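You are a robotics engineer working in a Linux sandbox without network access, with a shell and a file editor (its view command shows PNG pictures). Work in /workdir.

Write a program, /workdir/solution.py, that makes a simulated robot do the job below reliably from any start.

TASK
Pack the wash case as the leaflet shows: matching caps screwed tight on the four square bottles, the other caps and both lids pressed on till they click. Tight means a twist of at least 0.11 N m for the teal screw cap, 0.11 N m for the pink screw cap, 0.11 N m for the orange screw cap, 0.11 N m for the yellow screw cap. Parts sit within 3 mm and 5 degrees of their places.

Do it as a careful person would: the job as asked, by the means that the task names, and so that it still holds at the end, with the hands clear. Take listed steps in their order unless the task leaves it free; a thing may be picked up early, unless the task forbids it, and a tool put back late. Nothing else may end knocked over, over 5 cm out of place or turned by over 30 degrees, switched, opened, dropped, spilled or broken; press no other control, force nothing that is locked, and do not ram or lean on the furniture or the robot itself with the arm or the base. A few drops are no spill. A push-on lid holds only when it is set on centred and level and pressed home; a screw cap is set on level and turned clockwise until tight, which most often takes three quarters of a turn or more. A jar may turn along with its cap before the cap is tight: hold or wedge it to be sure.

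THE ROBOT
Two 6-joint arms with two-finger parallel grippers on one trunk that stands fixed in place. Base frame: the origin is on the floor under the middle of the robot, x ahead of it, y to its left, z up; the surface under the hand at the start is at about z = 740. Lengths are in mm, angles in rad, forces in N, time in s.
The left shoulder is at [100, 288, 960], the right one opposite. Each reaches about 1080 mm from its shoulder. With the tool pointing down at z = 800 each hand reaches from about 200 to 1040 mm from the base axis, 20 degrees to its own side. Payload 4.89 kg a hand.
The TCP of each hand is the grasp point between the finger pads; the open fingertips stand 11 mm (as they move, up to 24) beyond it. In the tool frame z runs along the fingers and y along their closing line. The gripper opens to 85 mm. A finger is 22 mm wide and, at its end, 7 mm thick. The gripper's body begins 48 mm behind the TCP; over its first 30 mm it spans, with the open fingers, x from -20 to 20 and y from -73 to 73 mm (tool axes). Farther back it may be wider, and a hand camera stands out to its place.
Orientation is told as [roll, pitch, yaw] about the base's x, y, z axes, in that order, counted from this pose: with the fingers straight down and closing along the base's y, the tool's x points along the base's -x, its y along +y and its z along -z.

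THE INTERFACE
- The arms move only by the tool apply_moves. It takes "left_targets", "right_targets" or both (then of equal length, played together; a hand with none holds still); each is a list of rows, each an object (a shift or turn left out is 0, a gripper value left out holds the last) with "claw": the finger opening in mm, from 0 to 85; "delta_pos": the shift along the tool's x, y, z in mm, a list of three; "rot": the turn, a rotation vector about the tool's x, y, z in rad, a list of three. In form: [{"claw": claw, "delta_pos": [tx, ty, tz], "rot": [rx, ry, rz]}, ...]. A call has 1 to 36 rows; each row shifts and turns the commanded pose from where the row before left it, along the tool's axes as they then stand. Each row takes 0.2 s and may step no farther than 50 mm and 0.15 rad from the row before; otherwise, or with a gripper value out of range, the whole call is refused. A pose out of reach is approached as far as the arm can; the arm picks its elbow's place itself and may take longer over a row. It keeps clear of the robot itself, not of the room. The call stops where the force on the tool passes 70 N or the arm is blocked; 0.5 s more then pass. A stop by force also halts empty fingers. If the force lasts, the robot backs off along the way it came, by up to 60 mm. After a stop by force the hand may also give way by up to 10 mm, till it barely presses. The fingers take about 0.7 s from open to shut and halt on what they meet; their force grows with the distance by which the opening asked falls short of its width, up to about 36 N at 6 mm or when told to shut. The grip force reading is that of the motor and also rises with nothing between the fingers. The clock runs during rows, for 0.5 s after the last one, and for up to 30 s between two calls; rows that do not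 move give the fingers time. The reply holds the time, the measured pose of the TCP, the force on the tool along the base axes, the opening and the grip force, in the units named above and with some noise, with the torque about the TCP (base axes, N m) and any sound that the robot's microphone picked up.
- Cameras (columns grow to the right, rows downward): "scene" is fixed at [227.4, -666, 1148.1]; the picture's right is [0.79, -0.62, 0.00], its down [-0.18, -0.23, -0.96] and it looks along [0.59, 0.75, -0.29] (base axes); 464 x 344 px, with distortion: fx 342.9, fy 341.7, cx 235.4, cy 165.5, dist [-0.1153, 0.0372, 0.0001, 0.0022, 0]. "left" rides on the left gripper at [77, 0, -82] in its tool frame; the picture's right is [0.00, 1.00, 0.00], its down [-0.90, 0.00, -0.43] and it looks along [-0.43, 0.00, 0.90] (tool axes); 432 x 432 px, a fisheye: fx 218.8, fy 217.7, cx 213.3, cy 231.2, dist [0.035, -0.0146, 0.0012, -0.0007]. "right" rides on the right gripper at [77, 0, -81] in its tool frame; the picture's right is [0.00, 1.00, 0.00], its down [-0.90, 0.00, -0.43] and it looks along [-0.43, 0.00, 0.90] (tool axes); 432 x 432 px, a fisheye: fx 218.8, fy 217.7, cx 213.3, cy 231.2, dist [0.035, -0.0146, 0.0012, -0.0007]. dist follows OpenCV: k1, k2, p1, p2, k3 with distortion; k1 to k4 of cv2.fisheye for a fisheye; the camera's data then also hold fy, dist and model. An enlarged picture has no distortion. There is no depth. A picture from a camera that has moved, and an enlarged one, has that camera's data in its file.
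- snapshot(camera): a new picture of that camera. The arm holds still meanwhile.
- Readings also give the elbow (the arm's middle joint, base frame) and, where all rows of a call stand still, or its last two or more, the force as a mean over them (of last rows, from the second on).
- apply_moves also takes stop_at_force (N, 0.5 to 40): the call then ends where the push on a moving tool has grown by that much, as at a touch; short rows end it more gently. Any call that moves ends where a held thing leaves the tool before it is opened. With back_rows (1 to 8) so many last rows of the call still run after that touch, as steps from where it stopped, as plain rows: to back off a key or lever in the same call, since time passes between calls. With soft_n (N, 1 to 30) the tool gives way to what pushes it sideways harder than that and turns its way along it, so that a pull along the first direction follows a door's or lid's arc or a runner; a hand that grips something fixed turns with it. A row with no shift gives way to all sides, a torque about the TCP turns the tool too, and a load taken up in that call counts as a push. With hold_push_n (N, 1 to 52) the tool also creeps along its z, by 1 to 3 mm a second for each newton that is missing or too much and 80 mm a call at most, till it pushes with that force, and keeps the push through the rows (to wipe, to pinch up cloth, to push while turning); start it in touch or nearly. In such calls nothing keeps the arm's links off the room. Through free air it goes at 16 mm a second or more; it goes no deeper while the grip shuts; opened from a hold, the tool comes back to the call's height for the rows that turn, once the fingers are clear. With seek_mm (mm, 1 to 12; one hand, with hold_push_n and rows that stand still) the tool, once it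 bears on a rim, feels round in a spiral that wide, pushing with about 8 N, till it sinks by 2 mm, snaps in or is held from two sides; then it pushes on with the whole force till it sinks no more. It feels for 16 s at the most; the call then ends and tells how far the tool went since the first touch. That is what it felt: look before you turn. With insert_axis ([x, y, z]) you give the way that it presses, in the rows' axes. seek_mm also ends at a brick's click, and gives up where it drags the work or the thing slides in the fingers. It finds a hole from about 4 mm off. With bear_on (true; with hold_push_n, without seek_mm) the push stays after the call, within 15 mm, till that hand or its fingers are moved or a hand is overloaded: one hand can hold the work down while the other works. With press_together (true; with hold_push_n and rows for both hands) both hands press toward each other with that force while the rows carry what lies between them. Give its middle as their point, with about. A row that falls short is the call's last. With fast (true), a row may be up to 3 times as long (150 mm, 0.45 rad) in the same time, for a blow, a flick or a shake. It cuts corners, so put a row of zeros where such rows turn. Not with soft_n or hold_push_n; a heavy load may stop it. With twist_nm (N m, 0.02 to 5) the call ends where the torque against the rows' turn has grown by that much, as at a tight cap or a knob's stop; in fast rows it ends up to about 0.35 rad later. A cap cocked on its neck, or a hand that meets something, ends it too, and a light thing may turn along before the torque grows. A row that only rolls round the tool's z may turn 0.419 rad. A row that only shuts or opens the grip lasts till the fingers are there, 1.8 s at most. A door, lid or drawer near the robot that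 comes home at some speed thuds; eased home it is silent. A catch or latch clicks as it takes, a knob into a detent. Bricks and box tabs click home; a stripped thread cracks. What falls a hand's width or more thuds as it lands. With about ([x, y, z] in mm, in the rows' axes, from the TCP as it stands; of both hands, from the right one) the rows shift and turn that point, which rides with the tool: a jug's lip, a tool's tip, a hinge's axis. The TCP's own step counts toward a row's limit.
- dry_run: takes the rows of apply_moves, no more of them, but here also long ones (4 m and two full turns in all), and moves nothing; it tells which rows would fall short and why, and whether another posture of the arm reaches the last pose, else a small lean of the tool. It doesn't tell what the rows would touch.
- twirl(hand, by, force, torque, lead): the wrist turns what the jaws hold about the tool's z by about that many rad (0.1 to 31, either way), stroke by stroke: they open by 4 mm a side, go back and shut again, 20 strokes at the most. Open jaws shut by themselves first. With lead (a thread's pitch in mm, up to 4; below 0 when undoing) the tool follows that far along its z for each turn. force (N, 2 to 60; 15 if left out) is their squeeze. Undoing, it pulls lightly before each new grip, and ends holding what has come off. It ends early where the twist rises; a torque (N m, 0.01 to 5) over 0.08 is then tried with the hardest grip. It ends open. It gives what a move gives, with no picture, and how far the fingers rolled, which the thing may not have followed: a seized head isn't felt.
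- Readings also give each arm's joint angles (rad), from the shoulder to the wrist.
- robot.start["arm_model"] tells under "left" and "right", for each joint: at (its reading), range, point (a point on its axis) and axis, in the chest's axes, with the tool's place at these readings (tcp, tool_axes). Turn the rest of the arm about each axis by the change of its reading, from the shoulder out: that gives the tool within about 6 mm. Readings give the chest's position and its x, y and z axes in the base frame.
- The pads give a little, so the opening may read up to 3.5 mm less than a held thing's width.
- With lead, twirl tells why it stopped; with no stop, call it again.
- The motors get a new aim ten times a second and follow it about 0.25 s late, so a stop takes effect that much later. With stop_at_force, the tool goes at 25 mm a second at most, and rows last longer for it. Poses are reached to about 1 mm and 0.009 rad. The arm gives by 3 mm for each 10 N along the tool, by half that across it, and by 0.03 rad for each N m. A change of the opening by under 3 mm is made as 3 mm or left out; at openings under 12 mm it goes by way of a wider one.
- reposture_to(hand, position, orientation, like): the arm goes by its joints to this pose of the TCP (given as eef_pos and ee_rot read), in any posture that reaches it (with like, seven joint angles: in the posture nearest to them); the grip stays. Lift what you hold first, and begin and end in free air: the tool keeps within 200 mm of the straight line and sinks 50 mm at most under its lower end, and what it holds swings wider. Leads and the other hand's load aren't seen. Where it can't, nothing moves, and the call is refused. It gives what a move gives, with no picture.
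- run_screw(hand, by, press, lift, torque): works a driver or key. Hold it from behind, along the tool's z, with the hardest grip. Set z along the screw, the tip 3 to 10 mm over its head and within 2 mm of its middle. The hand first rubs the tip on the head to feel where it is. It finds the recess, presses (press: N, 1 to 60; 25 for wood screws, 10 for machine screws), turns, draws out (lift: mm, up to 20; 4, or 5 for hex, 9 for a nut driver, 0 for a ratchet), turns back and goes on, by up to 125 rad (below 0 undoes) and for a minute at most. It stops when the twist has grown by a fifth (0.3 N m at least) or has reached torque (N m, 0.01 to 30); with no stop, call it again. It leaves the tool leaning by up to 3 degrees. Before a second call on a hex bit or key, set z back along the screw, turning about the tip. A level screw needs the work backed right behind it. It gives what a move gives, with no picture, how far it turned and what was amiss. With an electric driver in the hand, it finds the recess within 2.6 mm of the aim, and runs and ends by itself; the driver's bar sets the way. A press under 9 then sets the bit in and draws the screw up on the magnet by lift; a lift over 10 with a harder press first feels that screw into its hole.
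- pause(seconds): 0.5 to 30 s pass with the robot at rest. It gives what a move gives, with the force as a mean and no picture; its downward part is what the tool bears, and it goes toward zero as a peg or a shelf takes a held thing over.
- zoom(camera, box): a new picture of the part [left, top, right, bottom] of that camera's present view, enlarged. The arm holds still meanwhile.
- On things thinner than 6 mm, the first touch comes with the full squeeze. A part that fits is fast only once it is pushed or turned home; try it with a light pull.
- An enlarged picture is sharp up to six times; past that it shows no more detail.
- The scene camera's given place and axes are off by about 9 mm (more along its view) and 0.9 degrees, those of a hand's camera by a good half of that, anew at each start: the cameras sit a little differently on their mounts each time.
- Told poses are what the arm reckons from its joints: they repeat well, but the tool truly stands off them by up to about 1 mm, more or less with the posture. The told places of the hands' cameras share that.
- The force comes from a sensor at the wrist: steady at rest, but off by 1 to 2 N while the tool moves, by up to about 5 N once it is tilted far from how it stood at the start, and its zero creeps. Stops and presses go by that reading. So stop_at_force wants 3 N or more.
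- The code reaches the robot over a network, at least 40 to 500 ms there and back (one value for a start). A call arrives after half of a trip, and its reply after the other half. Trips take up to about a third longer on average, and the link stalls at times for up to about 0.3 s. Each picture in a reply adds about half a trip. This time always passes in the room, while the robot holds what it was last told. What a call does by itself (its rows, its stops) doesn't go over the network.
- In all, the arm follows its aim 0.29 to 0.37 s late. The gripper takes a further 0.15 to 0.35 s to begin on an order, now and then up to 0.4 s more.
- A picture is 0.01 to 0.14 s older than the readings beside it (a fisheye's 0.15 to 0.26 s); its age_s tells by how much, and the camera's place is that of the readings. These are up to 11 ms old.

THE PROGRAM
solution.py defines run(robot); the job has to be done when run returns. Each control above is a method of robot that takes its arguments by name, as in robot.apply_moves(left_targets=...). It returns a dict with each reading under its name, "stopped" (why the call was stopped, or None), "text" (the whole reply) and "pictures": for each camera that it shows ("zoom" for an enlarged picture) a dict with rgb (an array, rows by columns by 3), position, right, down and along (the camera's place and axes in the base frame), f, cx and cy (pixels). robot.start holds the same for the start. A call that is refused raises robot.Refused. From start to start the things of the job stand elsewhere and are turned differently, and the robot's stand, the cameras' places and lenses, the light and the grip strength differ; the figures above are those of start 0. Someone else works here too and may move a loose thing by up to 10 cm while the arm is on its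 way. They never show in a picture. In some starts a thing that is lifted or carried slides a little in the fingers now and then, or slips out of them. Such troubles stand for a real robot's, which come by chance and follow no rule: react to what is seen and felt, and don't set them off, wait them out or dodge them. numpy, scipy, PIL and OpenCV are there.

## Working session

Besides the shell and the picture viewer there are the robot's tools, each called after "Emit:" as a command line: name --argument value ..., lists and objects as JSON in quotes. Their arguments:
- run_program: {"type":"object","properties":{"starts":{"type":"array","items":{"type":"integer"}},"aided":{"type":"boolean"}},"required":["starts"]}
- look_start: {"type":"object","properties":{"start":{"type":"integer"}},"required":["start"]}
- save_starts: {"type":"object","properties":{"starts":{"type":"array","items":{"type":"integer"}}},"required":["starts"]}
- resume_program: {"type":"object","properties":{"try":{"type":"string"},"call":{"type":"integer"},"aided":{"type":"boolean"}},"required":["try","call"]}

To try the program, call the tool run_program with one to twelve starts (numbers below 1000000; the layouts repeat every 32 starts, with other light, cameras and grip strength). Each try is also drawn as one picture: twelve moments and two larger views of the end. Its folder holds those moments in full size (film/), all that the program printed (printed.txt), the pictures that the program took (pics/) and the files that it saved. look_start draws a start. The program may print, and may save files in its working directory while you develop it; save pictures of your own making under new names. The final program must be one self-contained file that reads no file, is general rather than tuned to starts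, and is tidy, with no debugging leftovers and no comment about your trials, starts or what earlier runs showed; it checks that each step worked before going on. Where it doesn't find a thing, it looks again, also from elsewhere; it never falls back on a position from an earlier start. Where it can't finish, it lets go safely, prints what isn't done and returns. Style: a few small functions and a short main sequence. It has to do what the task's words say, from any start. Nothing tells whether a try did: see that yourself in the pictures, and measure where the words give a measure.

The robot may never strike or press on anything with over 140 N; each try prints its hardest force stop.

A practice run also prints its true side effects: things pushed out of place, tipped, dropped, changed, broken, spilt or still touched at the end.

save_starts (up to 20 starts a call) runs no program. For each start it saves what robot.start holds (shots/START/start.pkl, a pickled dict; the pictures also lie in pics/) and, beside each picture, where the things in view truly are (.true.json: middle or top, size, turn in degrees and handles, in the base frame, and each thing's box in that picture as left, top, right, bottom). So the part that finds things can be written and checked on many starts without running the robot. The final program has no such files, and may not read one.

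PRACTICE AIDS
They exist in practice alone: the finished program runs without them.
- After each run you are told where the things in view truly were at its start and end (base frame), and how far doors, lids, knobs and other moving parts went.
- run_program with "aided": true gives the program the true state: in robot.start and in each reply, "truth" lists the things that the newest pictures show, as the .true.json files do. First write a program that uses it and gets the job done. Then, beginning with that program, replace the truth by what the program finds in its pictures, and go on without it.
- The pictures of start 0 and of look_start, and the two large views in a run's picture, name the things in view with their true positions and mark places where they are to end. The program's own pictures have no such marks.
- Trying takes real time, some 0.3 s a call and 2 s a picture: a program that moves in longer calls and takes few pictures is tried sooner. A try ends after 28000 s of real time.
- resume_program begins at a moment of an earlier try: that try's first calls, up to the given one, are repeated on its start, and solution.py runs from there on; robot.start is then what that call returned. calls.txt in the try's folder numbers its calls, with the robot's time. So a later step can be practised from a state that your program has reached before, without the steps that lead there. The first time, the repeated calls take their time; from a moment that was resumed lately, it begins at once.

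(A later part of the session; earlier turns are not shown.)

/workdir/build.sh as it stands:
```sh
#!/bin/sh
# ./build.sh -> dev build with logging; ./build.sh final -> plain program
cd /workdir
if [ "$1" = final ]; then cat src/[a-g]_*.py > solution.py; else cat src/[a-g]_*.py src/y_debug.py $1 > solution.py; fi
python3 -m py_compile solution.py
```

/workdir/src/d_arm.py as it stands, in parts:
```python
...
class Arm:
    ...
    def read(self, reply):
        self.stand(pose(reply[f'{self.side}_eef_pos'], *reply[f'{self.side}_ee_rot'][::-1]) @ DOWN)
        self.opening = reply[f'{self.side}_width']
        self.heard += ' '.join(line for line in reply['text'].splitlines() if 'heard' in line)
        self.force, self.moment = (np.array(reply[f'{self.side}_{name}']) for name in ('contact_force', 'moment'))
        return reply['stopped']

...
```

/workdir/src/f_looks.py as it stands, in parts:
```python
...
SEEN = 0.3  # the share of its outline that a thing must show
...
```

```bash
cd /workdir && cat src/c_plan.py src/d_arm.py src/e_scene.py
```

```text
# ---------------------------------------------------------------- reach and clearance

DOWN = np.diag([-1.0, 1, -1, 1])  # the tool's axes at zero roll, pitch and yaw
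SAFE = TABLE + 120  # nothing but the leaflet stands as high
SIDES = {'left': 1, 'right': -1}
MOST_TILT = 0.92


def posture(side, tools):
    """For poses of a tool: the arm's heading, its stretch, its last joint's angle and points along its wrist."""
    sign, fingers, back = SIDES[side], tools[:, :3, 2], -tools[:, :3, 0]
    shoulder, wrist = np.array([60, 420 * sign, 960]), tools[:, :3, 3] - 242 * fingers
    x, y, _ = (wrist - shoulder).T
    heading = np.arctan2(y, x) + sign * np.arcsin(134 / np.maximum(np.hypot(x, y), 134))
    across = np.c_[-np.sin(heading), np.cos(heading), 0 * heading]
    link = unit(np.cross(fingers, across))
    bend = wrist - 100 * link + 127 * sign * across
    roll = np.arctan2((np.cross(back, link) * fingers).sum(1), (link * back).sum(1))
    points = ([wrist + way * fingers for way in (-20, 30, 75, 120)] + [wrist - 55 * link]
              + [bend - way * sign * across for way in (-30, 20, 70, 127)]
              + [bend + way * unit(shoulder - bend) for way in (60, 120, 180)])
    return heading, norm(bend - shoulder, axis=1), roll, np.stack(points, 1)


@lru_cache(None)
def hand_spheres(opening):
    """Centres and radii, in the tool's frame, that cover the gripper, its camera and the box behind it."""
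    points = np.vstack([lattice(low, high, 11 if index < 4 else 20)
                        for index, (low, high) in enumerate(gripper_boxes(opening))])
    balls = np.array([(81, 0, -99, 22), (52, 0, -116, 10), (-42, 0, -101, 28), (0, 0, -88, 18)])
    return np.vstack([points, balls[:, :3]]), np.r_[np.zeros(len(points)), balls[:, 3]]


def hand_points(tools, opening):
    return tools[:, None, :3, 3] + hand_spheres(round(opening))[0] @ tools[:, :3, :3].transpose(0, 2, 1)


def clearance(points, radii, things):
    """The least gap, up to 20, between each row of spheres and the things."""
    radii = np.broadcast_to(radii, points.shape[:2])
    gaps = np.full(radii.shape, 20.0)
    for thing in things:
        near = norm(points - thing.centre, axis=-1) < thing.radius + radii + 20
        gaps[near] = np.minimum(gaps[near], thing.distance(points[near]) - radii[near])
    return gaps.min(1)


def room(side, tools, opening, things):
    """The least gap between the things and the hand, wrist and forearm for each pose of the tool."""
    wrist = posture(side, tools)[3]
    radii = np.r_[hand_spheres(round(opening))[1], np.full(wrist.shape[1], 42)]
    return clearance(np.hstack([hand_points(tools, opening), wrist]), radii, things)


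def strain(side, tools):
    """How awkward each pose of the tool is for the arm: inf if it is out of reach."""
    _, stretch, roll, _ = posture(side, tools)
    able = (stretch < 808) & (stretch > 260) & (abs(roll) < 2.9) & (SIDES[side] * tools[:, 1, 3] > -260)
    tilt = np.arccos(np.minimum(-tools[:, 2, 2], 1))
    return np.where(able, np.maximum(stretch - 740, 0) / 30 + 0.2 * abs(roll) + 4 * tilt, np.inf)


def effort(side, tools, opening, things, ground=()):
    """The strain plus a price for nearness to the things; the ground only must not be touched."""
    cost = strain(side, tools)
    able = np.isfinite(cost)
    gap, height = (room(side, tools[able], opening, group) for group in (things, ground))
    cost[able] += np.where((gap > 2) & (height > 0.5), (20 - gap) ** 2 / 60, np.inf)
    return cost


def coordinates(side, tool):
    """x, y, z, yaw, pitch and roll of a tool, with the yaw on the side that the arm's last joint allows."""
    roll, pitch, yaw = Rotation.from_matrix((tool @ DOWN)[:3, :3]).as_euler('xyz')
    heading = posture(side, tool[None])[0][0]
    return np.r_[tool[:3, 3], heading + wrapped(yaw - heading), pitch, roll]


def between(side, start, goal, shift=45, turn=0.13):
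    """Poses of a tool from start to goal, in steps no longer than shift and turn."""
    start, goal = coordinates(side, start), coordinates(side, goal)
    way = goal - start
    steps = max(norm(way[:3]) / shift, (norm(way[3:5]) + abs(way[5])) / turn, 1)
    return np.array([pose(point[:3], *point[3:]) @ DOWN for point in np.linspace(start, goal, int(np.ceil(steps)) + 1)])


def at_height(tool, z):
    return raised(tool, z - tool[2, 3])


def overhead(tool, load=None, least=25):
    """The pose above a tool's at which its fingers, and the points of its load, pass over all on the table."""
    lowest = moved(tool, [(11, 0, 24), (-11, 0, 24)] if load is None else load)[:, 2].min()
    return raised(tool, max(SAFE - lowest, least))


def route(side, start, goal, opening, things, load=None):
    """Waypoints from start to goal: up, across and down; as low and as direct as the things allow."""
    def gaps(tools):
        carried = 20 if load is None else clearance(np.array([moved(tool, load) for tool in tools]), 0, things)
        return np.minimum(room(side, tools, opening, things), carried)

    tightest = min(gaps(np.array([start, goal]))) - 1
    for least, lift, nearer in product((10, tightest), range(0, 200, 20), (0, 100, 250)):
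        way = [at_height(end, max(end[2, 3], min(start[2, 3], goal[2, 3]) + lift)) for end in (start, goal)]
        if nearer:
            middle = (coordinates(side, way[0]) + coordinates(side, way[1])) / 2 - (nearer, 0, 0, 0, 0, 0)
            way.insert(1, pose(middle[:3], *middle[3:]) @ DOWN)
        tools = np.vstack([between(side, a, b, 15, 0.1)[1:] for a, b in zip(way, way[1:])])
        if np.isfinite(strain(side, tools)).all() and min(gaps(tools)) > least:
            return way + [goal]
    raise Trouble('there is no clear way for the arm')


# ---------------------------------------------------------------- choosing grips

def resting(part, up):
    """The part's pose at rest on z = 0 with its middle over the origin and its own direction up pointing up."""
    rest = np.eye(4)
    rest[:3, :3] = Rotation.align_vectors([(0, 0, 1)], [up])[0].as_matrix()
    return pose((*-moved(rest, part.middle)[:2], -moved(rest, part.corners)[:, 2].min())) @ rest


def width(part, grip):
    return np.ptp(part.pieces[0].corners @ grip[:3, 1])


def best_up(grip):
    """The part's direction that is to point up when it is set down from that grip: its own up, else a side."""
    fingers = grip[:3, 2]
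    return np.array([0, 0, 1.0]) if -fingers[2] > np.cos(MOST_TILT) else -unit(fingers * (1, 1, 0) + 1e-9)


def grips(part, now):
    """The tool's poses in the frame of a part that rests with its direction now pointing up."""
    body = part.pieces[0].corners
    yaws = np.arange(0, 2 * PI, PI / 2 if part.repeats else PI / 12)
    if abs(now[2]) < 0.95 and not part.repeats:
        yaws += np.arctan2(now[1], now[0])
    leans = [(pitch, 0) for pitch in np.arange(-12, 12) * PI / 12] + [(0, PI / 2), (0, -PI / 2)] * part.hollow
    for yaw, lean in product(yaws, leans):
        grip = pose((body.min(0) + body.max(0)) / 2, yaw, *lean) @ DOWN
        fingers, closing, up, across = grip[:3, 2], grip[:3, 1], best_up(grip), width(part, grip)
        if min(-fingers @ now, -fingers @ up) < np.cos(MOST_TILT) or abs(closing @ now) > 0.2 or across > 60:
            continue
        grip = grip @ pose((0, 0, 10 - fingertip(across)))
        for direction, spare in (now, 2), (up, part.tips if up[2] > 0.9 else 2):
            tips = moved(grip, [(x, 0, fingertip(across)) for x in (-11, 11)]) @ direction
            grip[:3, 3] += direction * max((part.corners @ direction).min() + spare - tips.min(), 0)
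        yield grip


def reaching(side, tools, opening, things, ground, load=None):
    """The effort of going down to each pose of the tool from above."""
    above = np.array([overhead(tool, load) for tool in tools])
    cost = effort(side, tools, opening, things, ground)
    for stage in (tools + above) / 2, above:
        able = np.isfinite(cost)
        cost[able] = np.maximum(cost[able], effort(side, stage[able], opening, things, ground))
    camera = (tools @ (81, 0, -99, 1))[:, 2] - TABLE
    return np.where(camera > 36, cost + 3 * np.maximum(-tools[:, 2, 0], 0), np.inf)  # the camera is best on top


def turned(target, repeats):
    """The poses that do as well as the target for a part that looks the same so often in a turn."""
    return [pose(target[:3, 3], yaw) @ pose(-target[:3, 3]) @ target
            for yaw in np.linspace(0, 2 * PI, repeats or 24, endpoint=False)]


# ---------------------------------------------------------------- the arms

class Arm:
    """One arm with its latest readings, its camera and the part that it holds."""

    def __init__(self, robot, side):
        self.robot, self.side, self.camera = robot, side, Camera()
        self.load, self.grip = None, None  # the grip is the tool's pose in the frame of the load
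        self.heard = ''
        self.read(robot.start)
        self.first, self.lens = self.pose, robot.start['pictures'][side]
        self.lens_pose = inv(self.pose) @ told_pose(self.lens)
        self.rest = pose((400, 430 if side == 'left' else -500, 1050)) @ DOWN

    def read(self, reply):
        self.stand(pose(reply[f'{self.side}_eef_pos'], *reply[f'{self.side}_ee_rot'][::-1]) @ DOWN)
        self.opening = reply[f'{self.side}_width']
        self.heard += ' '.join(line for line in reply['text'].splitlines() if 'heard' in line)
        self.force, self.moment = (np.array(reply[f'{self.side}_{name}']) for name in ('contact_force', 'moment'))
        return reply['stopped']

    def stand(self, tool):
        self.pose = tool
        if self.load:
            self.load.pose = tool @ inv(self.grip)

    def carried(self):
        """Points of the load in the tool's frame."""
        return self.load and moved(inv(self.grip), lattice(self.load.corners.min(0), self.load.corners.max(0), 20))

    def play(self, rows, **options):
        """Runs rows and returns why they were stopped, if they were."""
        for first in range(0, len(rows), 36):
            stopped = self.read(self.robot.apply_moves(**{f'{self.side}_targets': rows[first:first + 36]}, **options))
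            if stopped and 'left the tool' in stopped:
                self.load = None
                raise Trouble('the part slipped out of the fingers')
            if stopped:
                return stopped
        return None

    def rows(self, *waypoints, shift=45, opening=None):
        """Rows through the waypoints that come to rest at each."""
        rows = []
        for start, goal in zip((self.pose, *waypoints), waypoints):
            tools = between(self.side, start, goal, shift)
            if np.abs(start - goal).max() > 1e-6:
                rows += [{'delta_pos': step[:3, 3].tolist(), 'rot': Rotation.from_matrix(step[:3, :3]).as_rotvec().tolist()}
                         for step in inv(tools[:-1]) @ tools[1:]] + [{}, {}]
        return [row if opening is None else {**row, 'claw': float(min(opening, 85))} for row in rows]

    def move(self, *waypoints, **options):
        """Moves through free air."""
        stopped = self.play(self.rows(*waypoints, **options))
        if stopped or norm(self.pose[:3, 3] - waypoints[-1][:3, 3]) > 15:
            raise Trouble(f'the {self.side} arm did not get there: {stopped or "out of reach"}')

    def feel(self, goal, force=6, shift=5):
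        """Moves slowly and tells whether something was touched."""
        return bool(self.play(self.rows(goal, shift=shift), stop_at_force=force))

    def lower(self, goal):
        if self.feel(goal, shift=10):
            raise Trouble('something is in the way')

    def claw(self, opening):
        self.play([{'claw': float(min(opening, 85))}])

    def view(self, picture):
        self.stand(told_pose(picture) @ inv(self.lens_pose))
        return View(picture, self.camera, self.pose, self.opening)

    def snapshot(self):
        return self.view(self.robot.snapshot(camera=self.side)['pictures'][self.side])

    def zoom(self, points):
        """An enlarged picture of the points, as far as the camera shows them."""
        size = len(self.lens['rgb'])
        spots = pixels(self.lens, moved(inv(self.pose @ self.lens_pose @ self.camera.mount), points)).clip(0, size)
        half = np.clip(np.ptp(spots, axis=0).max() / 2 + 10, 36, 140)
        middle = np.clip((spots.min(0) + spots.max(0)) / 2, half, size - half)
        reply = self.robot.zoom(camera=self.side, box=[int(edge) for edge in np.r_[middle - half, middle + half]])
        return self.view(reply['pictures']['zoom'])


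# ---------------------------------------------------------------- knowing where things are

SURVEY = {'left': [(560, 370), (800, 370), (800, 180), (560, 180), (560, -20), (800, -20)],
          'right': [(560, -220), (800, -220), (800, -20), (560, -20)]}
ON_TABLE = (5, 5, 0.1, 0.001, 0.001)  # the slack of a thing at rest, but for its turn


class Scene:
    """The arms, and every thing where it was last seen."""

    def __init__(self, robot):
        self.arms = {side: Arm(robot, side) for side in SIDES}
        self.case, self.leaflet, self.parts = Case(), leaflet(), parts_in_order()
        self.table = Thing('table', [box(None, (200, -900, -50), (1400, 900, 0))])
        self.wall = Thing('wall', [box(None, (-200, 0, -50), (1400, 300, 900))])
        self.clutter = Thing("another job's things", [box(None, (300, -400, 0), (1200, 0, 50))])
        self.table.pose, self.wall.pose = pose((0, 0, TABLE)), pose((0, 570, TABLE))

    def things(self, *but):
        return [thing for thing in (self.case, self.leaflet, self.wall, self.clutter, *self.parts)
                if thing.pose is not None and thing not in but]

    def opaque(self, *but):
        return self.things(self.wall, self.clutter, self.parts[-1], *but)

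    def obstacles(self, part):
        """What a hand that works on the part keeps away from, and what it merely must not touch."""
        near = [thing for thing in (self.case, part.host) if thing]
        return self.things(part, *near), [self.table, *near]

    def follow_case(self):
        for part in self.parts:
            if part.packed:
                part.pose = self.case.pose @ part.place

    def use(self, side):
        """The arm on that side, with the other one out of its way."""
        for arm in self.arms.values():
            if arm.side != side and norm(arm.pose - arm.rest) > 20:
                self.travel(arm, arm.rest, 85)
        return self.arms[side]

    def travel(self, arm, goal, opening=None):
        start = overhead(arm.pose, arm.carried(), 0)
        way = route(arm.side, start, goal, opening or arm.opening, self.things(arm.load), arm.carried())
        if norm(way[0] - arm.pose) > 1 and opening:
            arm.move(way.pop(0))
        arm.move(*way, opening=opening)


def sweep(scene, side, spots):
    """Whole pictures from above the spots, with the camera turned outward."""
    arm, views = scene.use(side), []
    for spot in spots:
        scene.travel(arm, pose((*spot, 950), -SIDES[side] * PI / 2) @ DOWN, 85)
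        views.append(arm.snapshot())
    return views


def find_case(scene, top):
    case = scene.case
    yaws = np.arange(72) * PI / 36
    if case.pose is not None:
        yaws = yaws[np.cos(yaws - np.arctan2(case.pose[1, 0], case.pose[0, 0])) > 0.3]
    score, case.pose = next(top.candidates(case, np.eye(4), yaws, 0), (0, case.pose))
    scene.follow_case()
    if score < 0.2 or fit(case, top.views, (*ON_TABLE, 0.1), [p for p in scene.parts if p.packed], 10) < 0.25:
        raise Trouble('the case is not to be seen')
    scene.follow_case()


def calibrate(scene, side):
    """Learns how the arm's camera is mounted from pictures of the case, taken from three sides at two heights."""
    arm, case, views = scene.use(side), scene.case, []
    shoulder = np.array([60, 420 * SIDES[side]])
    way = case.centre[:2] - shoulder
    spot = shoulder + way * min(1, 875 / norm(way))
    for z, turn in (930, -1), (930, 0), (930, 1), (808, 1), (808, 0), (808, -1):
        tool = pose((*spot, z), np.arctan2(way[1], way[0]) + turn * 2 * PI / 3) @ DOWN
        arm.move(tool) if views else scene.travel(arm, tool, 85)
        views.append(arm.zoom(moved(case.pose, case.corners)))
    fit(case, views[:3], (10, 10, 0.3, 0.002, 0.002, 0.1), reach=12, calibrate=True)
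    if fit(case, views, (10, 10, 0.3, 0.002, 0.002, 0.1), reach=4, calibrate=True) < 0.6:
        raise Trouble(f'the {side} camera could not be calibrated')


def rests(part, fallen):
    """(rest, yaws) for the ways in which the part may be found."""
    ways = [(resting(part, (0, 0, 1)), np.arange(0, 2 * PI / part.repeats, PI / 12) if part.repeats else [0])]
    if fallen or 'tube' in part.name:
        ways += [(resting(part, up), np.arange(24) * PI / 12) for up in [(1, 0, 0), (0, 1, 0)][:1 + (part.repeats == 2)]]
    return ways


def slack(part):
    upright_and_round = not part.repeats and abs(part.pose[2, 2]) > 0.9
    return (*ON_TABLE, 0.001 if upright_and_round else 0.3)


def sightings(scene, top, part, prior, fallen):
    """(merit, part, pose) for the likeliest places of the part."""
    found = []
    for place in part.doubted:
        prior = prior - 0.4 * (norm(top.ground(0)[..., :2] - place[:2], axis=-1) < 12)
    for rest, yaws in rests(part, fallen):
        for _, (score, part.pose) in zip(range(4), top.candidates(part, rest, yaws, prior)):
            if score < 0.45 * max([merit for merit, *_ in found], default=0) - 0.35:
                break
            found.append((score + agreement(scene, top, part), part, part.pose))
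    part.pose = None
    return found


def agreement(scene, top, part):
    """Fits the part to the nearest of the whole pictures and returns the share of its outline seen."""
    views = sorted(top.views, key=lambda view: norm(view.eye - part.centre))[:4]
    return fit(part, views, slack(part), [scene.case])


def stays(scene, top, part):
    """Whether the pictures show the part as it was left."""
    before = part.centre
    return (all(norm(before - place) > 5 for place in part.doubted) and agreement(scene, top, part) > 0.4
            and norm(part.centre - before) < 5)


def find_parts(scene, top, fallen):
    """Gives each missing part the best of its sightings that no likelier one stands on; the white ones come last."""
    lost = [part for part in scene.parts if not part.packed and (part.pose is None or not stays(scene, top, part))]
    for part in lost:
        part.pose = None
    lid = scene.parts[-1]
    for group in [lid], [p for p in lost if not p.pale and p is not lid], *([p] for p in lost[::-1] if p.pale):
        taken = top.footprint(scene.things(scene.clutter), 6) | ~top.tabletop() | (top.xs < 360)[:, None]
        prior = -2 * taken - 0.6 * top.footprint([scene.clutter] * (scene.clutter.pose is not None), 0)
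        found = [sighting for part in group if part in lost for sighting in sightings(scene, top, part, prior, fallen)]
        for merit, part, place in sorted(found, key=lambda sighting: -sighting[0]):
            body = moved(place, part.pieces[0].corners.mean(0))[:2]
            free = all(other.pose is None or other.distance(np.r_[body, TABLE + 12]) > 4 for other in group)
            if part.pose is None and merit > 0.5 and free:
                part.pose, part.facing_known = place, not part.hollow or (place[2, 2] > 0.9 and not fallen)
        if scene.clutter.pose is None and lid.pose is not None:
            scene.clutter.pose = pose((0, lid.centre[1] - 85, TABLE))  # they lie beyond the clear lid


def survey(scene, fallen=False):
    """Looks over the whole table and finds the wall, the case, the leaflet and every loose part."""
    first = scene.case.pose is None
    right, left = sweep(scene, 'right', SURVEY['right']), sweep(scene, 'left', SURVEY['left'][::-1])
    edge, seen = table_edge(left[-2:])
    if edge is None:
        scene.wall.pose[1, 3] = seen
        left += sweep(scene, 'left', [(x, seen - 200) for x in (560, 800)])
        edge, seen = table_edge(left[-2:])
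    scene.wall.pose[1, 3] = edge or seen
    if first:
        learn_wood(left)
        learn_wood(right)
        find_case(scene, TopView(left + right))
        calibrate(scene, 'left')
        calibrate(scene, 'right')
    top = TopView(left + right)
    if not first:
        find_case(scene, top)
    x, y, _ = top.ground(0).transpose(2, 0, 1)
    prior = np.where((x > 800) & (y > -250), 0, -2)
    _, scene.leaflet.pose = next(top.candidates(scene.leaflet, np.eye(4), (-0.1, 0, 0.1), prior), (0, None))
    find_parts(scene, top, fallen)
```

```bash
cd /workdir && cat src/f_looks.py src/g_work.py src/y_debug.py
```

```text
# ---------------------------------------------------------------- close looks

SEEN = 0.3  # the share of its outline that a thing must show
BEARS = {'pocket': 8, 'screw': 14, 'snap': 5}  # how far over its place a part that has gone in may come to bear


def coloured(part):
    """The corners of what a picture shows of the part."""
    return moved(part.pose, np.vstack([piece.corners for piece in part.pieces if piece.colour]))


def look_at(scene, arm, part, reach):
    """Places a loose part exactly by a close picture."""
    before, view = part.pose, arm.zoom(coloured(part))
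    if fit(part, [view], slack(part), scene.opaque(part), reach) < SEEN:
        part.pose = before
        part.doubted.append(part.centre)
        raise Trouble('it is not where it was seen')
    return view


def viewpoint(scene, ends):
    """(side, tool, index): the pose from which a camera best faces one of the (point, outward direction) ends."""
    best, sight = (-np.inf,), np.array([-0.62, 0, 0.79])
    for (index, (point, outward)), (side, arm) in product(enumerate(ends), scene.arms.items()):
        tools = np.array([pose(yaw=yaw, pitch=pitch) @ DOWN
                          for yaw in np.arange(24) * PI / 12 for pitch in (-0.3, 0, 0.3, 0.6)])
        rays, eyes = tools[:, :3, :3] @ sight, tools[:, :3, :3] @ arm.lens_pose[:3, 3]
        eyes_up = SAFE + 30 + eyes[:, 2] - point[2]
        tools[:, :3, 3] = point + rays * (eyes_up / rays[:, 2])[:, None] - eyes
        merit = -rays @ outward - 0.03 * effort(side, tools, 85, scene.things())
        for thing in scene.opaque():
            merit -= np.isfinite(thing.entry(point + 3 * outward, point - 200 * rays))
        best = max(best, (merit.max(), side, tools[merit.argmax()], index), key=lambda choice: choice[0])
    if not np.isfinite(best[0]):
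        raise Trouble('it cannot be seen from near')
    return best[1:]


def find_open_end(scene, cap):
    """Looks into one end of a cap and turns its model over if the open end is the other one."""
    axis = cap.pose[:3, 2]
    side, tool, top = viewpoint(scene, [(cap.pose[:3, 3], -axis), (cap.pose[:3, 3] + cap.height * axis, axis)])
    arm = scene.use(side)
    scene.travel(arm, tool, 85)
    view = look_at(scene, arm, cap, 6)
    if (hollowness(view, cap, top * cap.height) > 0.25) == top:
        cap.pose = cap.pose @ pose((0, 0, cap.height), roll=PI)
    cap.facing_known = True


def look_at_grip(scene, arm, part, grip):
    """Measures the grip on a part that still rests where it was taken: the pads have centred and squared it."""
    off = inv(arm.pose) @ part.pose @ grip
    part.pose = arm.pose @ nudge((off[0, 3], 0, off[2, 3], 0, off[0, 2], 0)) @ inv(grip)
    level = pose(yaw=coordinates(arm.side, arm.pose)[3])
    if fit(part, [arm.zoom(coloured(part))], (1, 0.05, 0.05, 0.001, 0.001, 0.001), scene.opaque(part), 2, level) < SEEN / 2:
        raise Trouble('it is not to be seen in the fingers')
    arm.grip = inv(part.pose) @ arm.pose


def look_in_hand(scene, arm, also=()):
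    """Measures whether the load has slid in the fingers; the picture takes in the further points too."""
    part, others = arm.load, scene.opaque(arm.load)
    view = arm.zoom(np.vstack([coloured(part), *also]))
    before, as_it_was = coloured(part), fit(part, [view], [0.001] * 6, others, 1)
    seen = fit(part, [view], (0.5, 0.05, 3, 0.001, 0.05, 0.001), others, 6, arm.pose)
    if seen > as_it_was + 0.1 and norm(coloured(part) - before, axis=1).max() > 1.2:
        arm.grip = inv(part.pose) @ arm.pose
    arm.stand(arm.pose)
    if max(seen, as_it_was) < SEEN / 2:
        raise Trouble('it is not to be seen in the fingers')
    return view


def look_at_case(scene, arm, view):
    """Places the case exactly by a picture and tells whether it is where it was."""
    case, before = scene.case, scene.case.pose
    there = fit(case, [view], (2, 2, 0.1, 0.001, 0.001, 0.015), scene.opaque(case), 4) > SEEN
    case.pose = case.pose if there else before
    scene.follow_case()
    return there


def search_case(scene, arm):
    """Finds the case again from around its last place."""
    spot = np.minimum(scene.case.centre[:2], (800, np.inf))
    views = []
    for yaw in -PI / 2, 0, PI / 2:
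        scene.travel(arm, at_height(pose((*spot, 0), yaw) @ DOWN, 980))
        views.append(arm.snapshot())
    find_case(scene, TopView(views))


def offset_from_home(scene, arm, part, reach=4):
    """How far from its place in the case a close picture shows the part; inf if it does not show it there."""
    part.pose = scene.case.pose @ part.place
    home, view = part.centre, arm.zoom(coloured(part))
    seen = fit(part, [view], (0.5, 0.5, 4, 0.02, 0.02, 0.03 if part.repeats else 0.001), scene.opaque(part), reach)
    return norm(part.centre - home) if seen > SEEN else np.inf


def lies_at_home(scene, part):
    """Looks whether a part that was brought to the case before has stayed on its place there."""
    elsewhere, home = part.pose, scene.case.pose @ part.place
    part.pose = None
    side, tool, _ = viewpoint(scene, [(moved(home, (0, 0, part.height)), unit(np.array([-1, 0, 1.5])))])
    arm = scene.use(side)
    scene.travel(arm, tool, 85)
    there = offset_from_home(scene, arm, part, BEARS[part.fixing]) < BEARS[part.fixing]
    part.pose = part.pose if there else elsewhere
    return there


# ---------------------------------------------------------------- choosing what to do

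def homes(scene, part, grip):
    """The poses in the case that the part can be given from that grip; caps need a hand that stands square."""
    lean = np.arccos(min(-grip[2, 2], 1))
    most = MOST_TILT if part.fixing == 'pocket' else 0.04 if part.fixing == 'screw' else 0.2
    centred = part.fixing != 'screw' or norm(grip[:2, 3]) < 1
    return turned(scene.case.pose @ part.place, part.repeats) if lean < most and centred else []


def free_spots(scene, part):
    """Clear places on the table, near the part, from which an upright hand can take it home."""
    grip = pose((0, 0, part.tips + fingertip(30))) @ DOWN
    sides = [side for side in SIDES if best_target(scene, side, part, grip, homes(scene, part, grip))[0] < 12] or SIDES
    spots = lattice((420, -250, TABLE), (870, 470, TABLE), 30)
    gaps = np.min([thing.distance(spots + (0, 0, 10)) for thing in scene.things(part)], 0) - part.radius
    costs = np.min([strain(side, np.array([pose(spot + (0, 0, 160)) @ DOWN for spot in spots])) for side in sides], 0)
    costs += np.maximum(70 - gaps, 0) / 10 + norm(spots - part.centre, axis=1) / 200
    good = (spots[index] for index in np.argsort(costs) if np.isfinite(costs[index]) and gaps[index] > 15
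            and any(best_target(scene, side, part, grip, turned(pose(spots[index]), 8))[0] < 4 for side in sides))
    return [spot for _, spot in zip(range(10), good)]


def rests_on_table(scene, spots, part, grip):
    """Poses on the spots that the part can be given from that grip; lying ones must suit the grip that follows."""
    up = best_up(grip)
    targets = [target for spot in spots for target in turned(pose(spot) @ resting(part, up), 12)]
    if up[2] > 0.9 or not targets:
        return targets
    costs = np.min([reaching(side, np.array(targets) @ after, width(part, after) + 9, *scene.obstacles(part))
                    for after in grips(part, up) if best_up(after)[2] > 0.9 for side in SIDES], 0)
    return [target for target, cost in zip(targets, costs) if cost <= costs.min() + 1]


def best_target(scene, side, part, grip, targets):
    """(effort, target) for the easiest of the part's target poses."""
    if not targets:
        return np.inf, None
    costs = reaching(side, np.array(targets) @ grip, width(part, grip) + 8, *scene.obstacles(part),
                     moved(inv(grip), part.corners))
    return costs.min(), targets[costs.argmin()]


def pick_options(scene, part):
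    """(effort, side, grip) for each way to take the part, the easiest first."""
    choices, options = list(grips(part, part.pose[2, :3])), []
    for side, across in product(SIDES, {round(width(part, grip)) for grip in choices}):
        chosen = [grip for grip in choices if round(width(part, grip)) == across]
        costs = reaching(side, part.pose @ np.array(chosen), across + 9, *scene.obstacles(part))
        options += [(cost, side, grip) for cost, grip in zip(costs, chosen) if np.isfinite(cost)]
    return sorted(options, key=lambda option: option[0])


def easiest(scene, part, options, targets):
    """(side, grip) of the option that is easiest together with its best target among targets(grip), or None."""
    best, choice, tried = np.inf, None, set()
    for cost, side, grip in options:
        kind = side, round(width(part, grip)), *np.round(best_up(grip) @ grip[:3, :3], 1)
        if cost < best and kind not in tried:
            tried.add(kind)
            total = cost + best_target(scene, side, part, grip, targets(grip))[0]
            if total < best:
                best, choice = total, (side, grip)
    return choice


def choose_grip(scene, part):
    """(side, grip) for the way home; else to a spot where the part is more upright; else to any clear spot."""
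    options = pick_options(scene, part)
    choice = easiest(scene, part, options, lambda grip: homes(scene, part, grip))
    spots = [] if choice else free_spots(scene, part)
    for some in [option for option in options if best_up(option[2])[2] > min(part.pose[2, 2] + 0.2, 0.9)], options:
        choice = choice or easiest(scene, part, some, lambda grip: rests_on_table(scene, spots, part, grip))
    if not choice:
        raise Trouble('no hand can get at it')
    return choice


# ---------------------------------------------------------------- handling

MOST_TROUBLES = 10
TIGHT = 0.16  # N m; 0.11 is asked for


def take(scene, arm, part, grip):
    """Closes the fingers on the part, looking at it on the way down."""
    across = width(part, grip)
    scene.travel(arm, overhead(part.pose @ grip), 85)
    look_at(scene, arm, part, 6)
    arm.claw(across + 9)
    over = moved(part.pose, part.corners)[:, 2].max() + fingertip(across) + 8 - (part.pose @ grip)[2, 3]
    arm.lower(raised(part.pose @ grip, over))
    look_at(scene, arm, part, 3)
    arm.lower(raised(part.pose @ grip, over / 2))
    arm.lower(part.pose @ grip)
    arm.claw(0)
    if not -4.5 < arm.opening - across < 2:
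        raise Trouble('the fingers did not close on it')
    look_at_grip(scene, arm, part, grip)


def release(arm):
    """Opens the fingers a little and draws the hand straight up."""
    part, arm.load = arm.load, None
    arm.claw(arm.opening + 8 if part is None else width(part, arm.grip) + 8)
    arm.move(overhead(arm.pose))


def set_aside(scene, arm):
    """Sets the load down on a clear spot of the table."""
    part = arm.load
    targets = rests_on_table(scene, free_spots(scene, part), part, arm.grip)
    cost, target = best_target(scene, arm.side, part, arm.grip, targets)
    if not np.isfinite(cost):
        raise Trouble('there is no room to set it down')
    scene.travel(arm, overhead(target @ arm.grip, arm.carried()))
    with suppress(Trouble):
        look_in_hand(scene, arm)
    if not arm.feel(raised(target @ arm.grip, 8)):
        arm.feel(raised(target @ arm.grip, -4), 3, 1.5)
    release(arm)
    part.pose = target


def bring_over(scene, arm):
    """Carries the load over its place and returns the pose that it is to get in the case, or None."""
    part = arm.load
    for _ in range(3):
        cost, target = best_target(scene, arm.side, part, arm.grip, homes(scene, part, arm.grip))
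        if not np.isfinite(cost):
            return None
        place = inv(scene.case.pose) @ target
        scene.travel(arm, overhead(target @ arm.grip, arm.carried()))
        view = look_in_hand(scene, arm, [moved(scene.case.pose, scene.case.corners)])
        if not look_at_case(scene, arm, view):
            search_case(scene, arm)
        elif homes(scene, part, arm.grip):
            return place
    raise Trouble('the case does not stay in its place')


def insert(scene, arm, place):
    """Lowers the load into its pocket or onto its neck till it bears."""
    part, bears = arm.load, BEARS[arm.load.fixing]
    below = [thing for thing in scene.parts if thing.packed] if part is scene.parts[-1] else [part.host or scene.case]
    depth = max(thing.pose[2, 3] + thing.height for thing in below) - TABLE - place[2, 3]
    for _ in range(3):
        arm.lower(raised(scene.case.pose @ place @ arm.grip, depth + 22))
        around = moved(scene.case.pose @ place, lattice((-45, -45, depth), (45, 45, depth), 90))
        if not look_at_case(scene, arm, look_in_hand(scene, arm, [around])):
            raise Trouble('the case has moved')
        goal = scene.case.pose @ place @ arm.grip
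        arm.lower(raised(goal, depth + 12))
        arm.lower(raised(goal, depth + 4))
        touched = arm.feel(raised(goal, -4), 6, 2.5)
        if arm.pose[2, 3] - goal[2, 3] > bears:
            arm.play([{}] * 4, hold_push_n=8, seek_mm=3, insert_axis=(-arm.pose[2, :3]).tolist())
            touched = arm.feel(at_height(arm.pose, goal[2, 3] - 4), 6, 2.5)
        if touched and arm.pose[2, 3] - goal[2, 3] < bears:
            return
        arm.move(raised(arm.pose, 4), at_height(arm.pose, goal[2, 3] + depth + 15))
    raise Trouble('it does not go in')


def screw(scene, arm, cap):
    """Runs the cap down its thread, and then turns it in small steps till the wrist reads the twist that it needs."""
    if not arm.read(arm.robot.twirl(hand=arm.side, by=25, force=25, torque=TIGHT, lead=4)):
        raise Trouble('it turns without taking hold')
    down = (scene.case.pose @ cap.place @ arm.grip)[2, 3] + 1
    arm.lower(at_height(arm.pose, down) @ pose(yaw=-0.4 * (posture(arm.side, arm.pose[None])[2][0] < -2)))
    unloaded = arm.moment[2]
    arm.claw(0)
    arm.play([{'rot': [0, 0, 0.008]}] * 30, twist_nm=TIGHT / 2)
    for _ in range(12):
        arm.play([{'rot': [0, 0, 0.006]}, {}, {}])
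        if arm.moment[2] - unloaded > TIGHT:
            return
    raise Trouble('it does not get tight')


def press(arm):
    """Pushes harder and harder till the click is heard."""
    for force in 12, 20, 30, 40, 50:
        if not clicked(arm):
            arm.play([{}] * 8, hold_push_n=force)
    if not clicked(arm):
        raise Trouble('it does not click')


def clicked(arm):
    return 'snap' in arm.heard or 'click' in arm.heard


def set_in(scene, part):
    """Sets the part on its place, by way of the table if it has to be turned or passed to the other hand."""
    for _ in range(5):
        if part.pose is None:
            raise Trouble('it is not to be seen')
        if not part.facing_known:
            find_open_end(scene, part)
        side, grip = choose_grip(scene, part)
        arm = scene.use(side)
        take(scene, arm, part, grip)
        arm.load, arm.heard, part.brought, part.fixed = part, '', True, False
        arm.move(raised(arm.pose, 10), overhead(arm.pose, arm.carried()))
        place = bring_over(scene, arm)
        if place is not None:
            insert(scene, arm, place)
            arm.load = None
            return arm
        set_aside(scene, arm)
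    raise Trouble('no grip on it will do')


def pack(scene, part):
    """Sets the part on its place unless it is there, makes it fast and looks whether it sits right."""
    if part.brought and lies_at_home(scene, part):
        side, grip = choose_grip(scene, part)
        arm = scene.use(side)
        take(scene, arm, part, grip)
    else:
        arm = set_in(scene, part)
    if part.fixing == 'screw':
        screw(scene, arm, part)
    if part.fixing == 'snap' and not part.fixed:
        press(arm)
    part.fixed = True
    arm.claw(width(part, arm.grip) + 8)
    arm.move(overhead(arm.pose))
    if offset_from_home(scene, arm, part) > 2.8:
        raise Trouble('it does not sit in its place')
    part.packed = True
    scene.follow_case()


def let_go(scene):
    """Sets down what a hand holds and draws both hands up."""
    for arm in scene.arms.values():
        if arm.load:
            arm.move(overhead(arm.pose, arm.carried(), 1))
            set_aside(scene, arm)
        elif arm.pose[2, 3] < SAFE + 20:
            release(arm)


# ---------------------------------------------------------------- the job

def run(robot):
    scene, troubles = Scene(robot), 0
    left = list(scene.parts)
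    while left and troubles < MOST_TROUBLES:
        try:
            let_go(scene)
            survey(scene, fallen=troubles > 0)
            while left:
                pack(scene, left[0])
                left.pop(0)
        except (Trouble, robot.Refused) as trouble:
            troubles += 1
            print(f'{left[0].name}: {trouble}')
    with suppress(Trouble, robot.Refused):
        let_go(scene)
        for arm in scene.arms.values():
            scene.travel(arm, arm.first, 85)
    print('Not done: ' + ', '.join(part.name for part in left) if left else 'The wash case is packed.')


# ================================================================ DEBUG (not in the final program)
import pickle, time, traceback, sys
np.set_printoptions(suppress=True, precision=2, linewidth=200)
LOG, T0, TAG, SC = [], time.time(), ['start'], []
OUT = open('log.txt', 'w')
def say(*a):
    print('%4.0f' % (time.time() - T0), *a, file=OUT, flush=True)
_view = Arm.view
def _logged_view(self, picture):
    view = _view(self, picture)
    LOG.append(dict(tag=TAG[0], hand=self.side, pic=picture, pose=(self.pose[:3, 3], self.pose[:3, :3]), width=self.opening,
                    mount=self.camera.mount.copy(), wood=self.camera.wood.copy(), grip=self.grip, load=self.load and self.load.name,
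                    things={t.name: t.pose for t in SC[0].things()}, fits=[]))
    view.entry, view.n = LOG[-1], len(LOG) - 1
    return view
Arm.view = _logged_view
_init = Scene.__init__
def _logged_init(self, robot):
    _init(self, robot); SC.append(self)
Scene.__init__ = _logged_init
_fit = fit
def fit(thing, views, slack, others=(), reach=5.0, axes=np.eye(4), calibrate=False):
    before = thing.pose; c = thing.centre
    q = _fit(thing, views, slack, others, reach, axes, calibrate)
    who = sys._getframe(1).f_code.co_name
    if who != 'agreement' or sys._getframe(2).f_code.co_name == 'stays' and q < 0.5:
        turn = Rotation.from_matrix(thing.pose[:3, :3] @ before[:3, :3].T).as_rotvec()
        say('   FIT', who, thing.name, '#%d' % views[-1].n, 'q=%.2f' % q, 'd', (thing.centre - c) @ axes[:3, :3], 'deg', np.degrees(turn @ axes[:3, :3]), 'at', thing.centre.round(1))
        views[-1].entry['fits'].append((who, thing.name, before, thing.pose, q))
    return q
_hollowness = hollowness
def hollowness(view, cap, z):
    h = _hollowness(view, cap, z); say('   hollow', z, round(float(h), 2)); return h
_read = Arm.read
def _logged_read(self, reply):
    stopped = _read(self, reply)
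    who = [f.name for f in traceback.extract_stack()[:-1] if f.name not in ('play', '<module>', '_run', 'run', 'wrapper', 'pack')][-2:]
    extra = [l for l in reply['text'].splitlines() if l and not l.startswith(('left_', 'right_', 'time_s', 'chest', 'left joints', 'right joints'))]
    self.n = getattr(SC[0], 'n', 0) if SC else 0
    if stopped or 'heard' in reply['text'] or 'short' in reply['text'] or set(who) & {'screw', 'press', 'insert'}:
        say('  ', '>'.join(who), 't=%.1f' % reply['time_s'], self.side[0], self.pose[:3, 3], 'w', self.opening, 'F', self.force, 'Mz', self.moment[2], '|', ' '.join(extra)[:300])
    return stopped
Arm.read = _logged_read
def _traced(name):
    f = globals()[name]
    def wrapper(*a, **k):
        part = [x for x in a if isinstance(x, Part)]
        if name in ('pack', 'survey'):
            TAG[0] = part[0].name if part else name
        say('==' if name in ('pack', 'survey') else ' -', name, *[p.name for p in part])
        try:
            r = f(*a, **k)
        except Trouble as e:
            if name in ('pack', 'survey', 'let_go'): say('!! TROUBLE', TAG[0], e)
            raise
        if name == 'choose_grip': say('   grip', r[0], r[1][:3, 3], 'fingers', r[1][:3, 2], 'yaw', coordinates(r[0], part[0].pose @ r[1])[3:])
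        if name == 'survey': say('   mounts', [np.r_[a.camera.mount[:3, 3], 1000 * Rotation.from_matrix(a.camera.mount[:3, :3]).as_rotvec()] for a in SC[0].arms.values()])
        if name == 'survey': say('   found', [(p.name, None if p.pose is None else p.centre.round().astype(int).tolist()) for p in SC[0].parts if not p.packed], 'case', SC[0].case.centre)
        return r
    globals()[name] = wrapper
for _n in 'pack survey let_go choose_grip set_aside search_case find_open_end lies_at_home'.split():
    _traced(_n)
MOST_TROUBLES = 5
_run = run
def run(robot):
    try:
        _run(robot)
    except Exception:
        traceback.print_exc(); say('!! CRASH', traceback.format_exc())
    scene = SC[0]
    pickle.dump(LOG + [dict(tag='end', poses={t.name: t.pose for t in scene.things()}, t={t['name']: t for t in robot.start.get('truth', [])},
                            cams={s: (a.camera.mount, a.camera.wood) for s, a in scene.arms.items()})], open('log.pkl', 'wb'))
    say('END')
```

```bash
cd /workdir && nproc && free -g | head -2 && python3 - <<'E'
import re
p='src/f_looks.py'
s=open(p).read()
s=s.replace("return norm(part.centre - home) if seen > SEEN else np.inf","return norm(part.centre - home) if seen > SEEN + 0.1 else np.inf")
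open(p,'w').write(s)
E
./build.sh && ls runs | tail -5
```

```text
2
               total        used        free      shared  buff/cache   available
Mem:               3           0           3           0           0           3
013_start31
014_start26
015_start26
016_start100
016_start26
```

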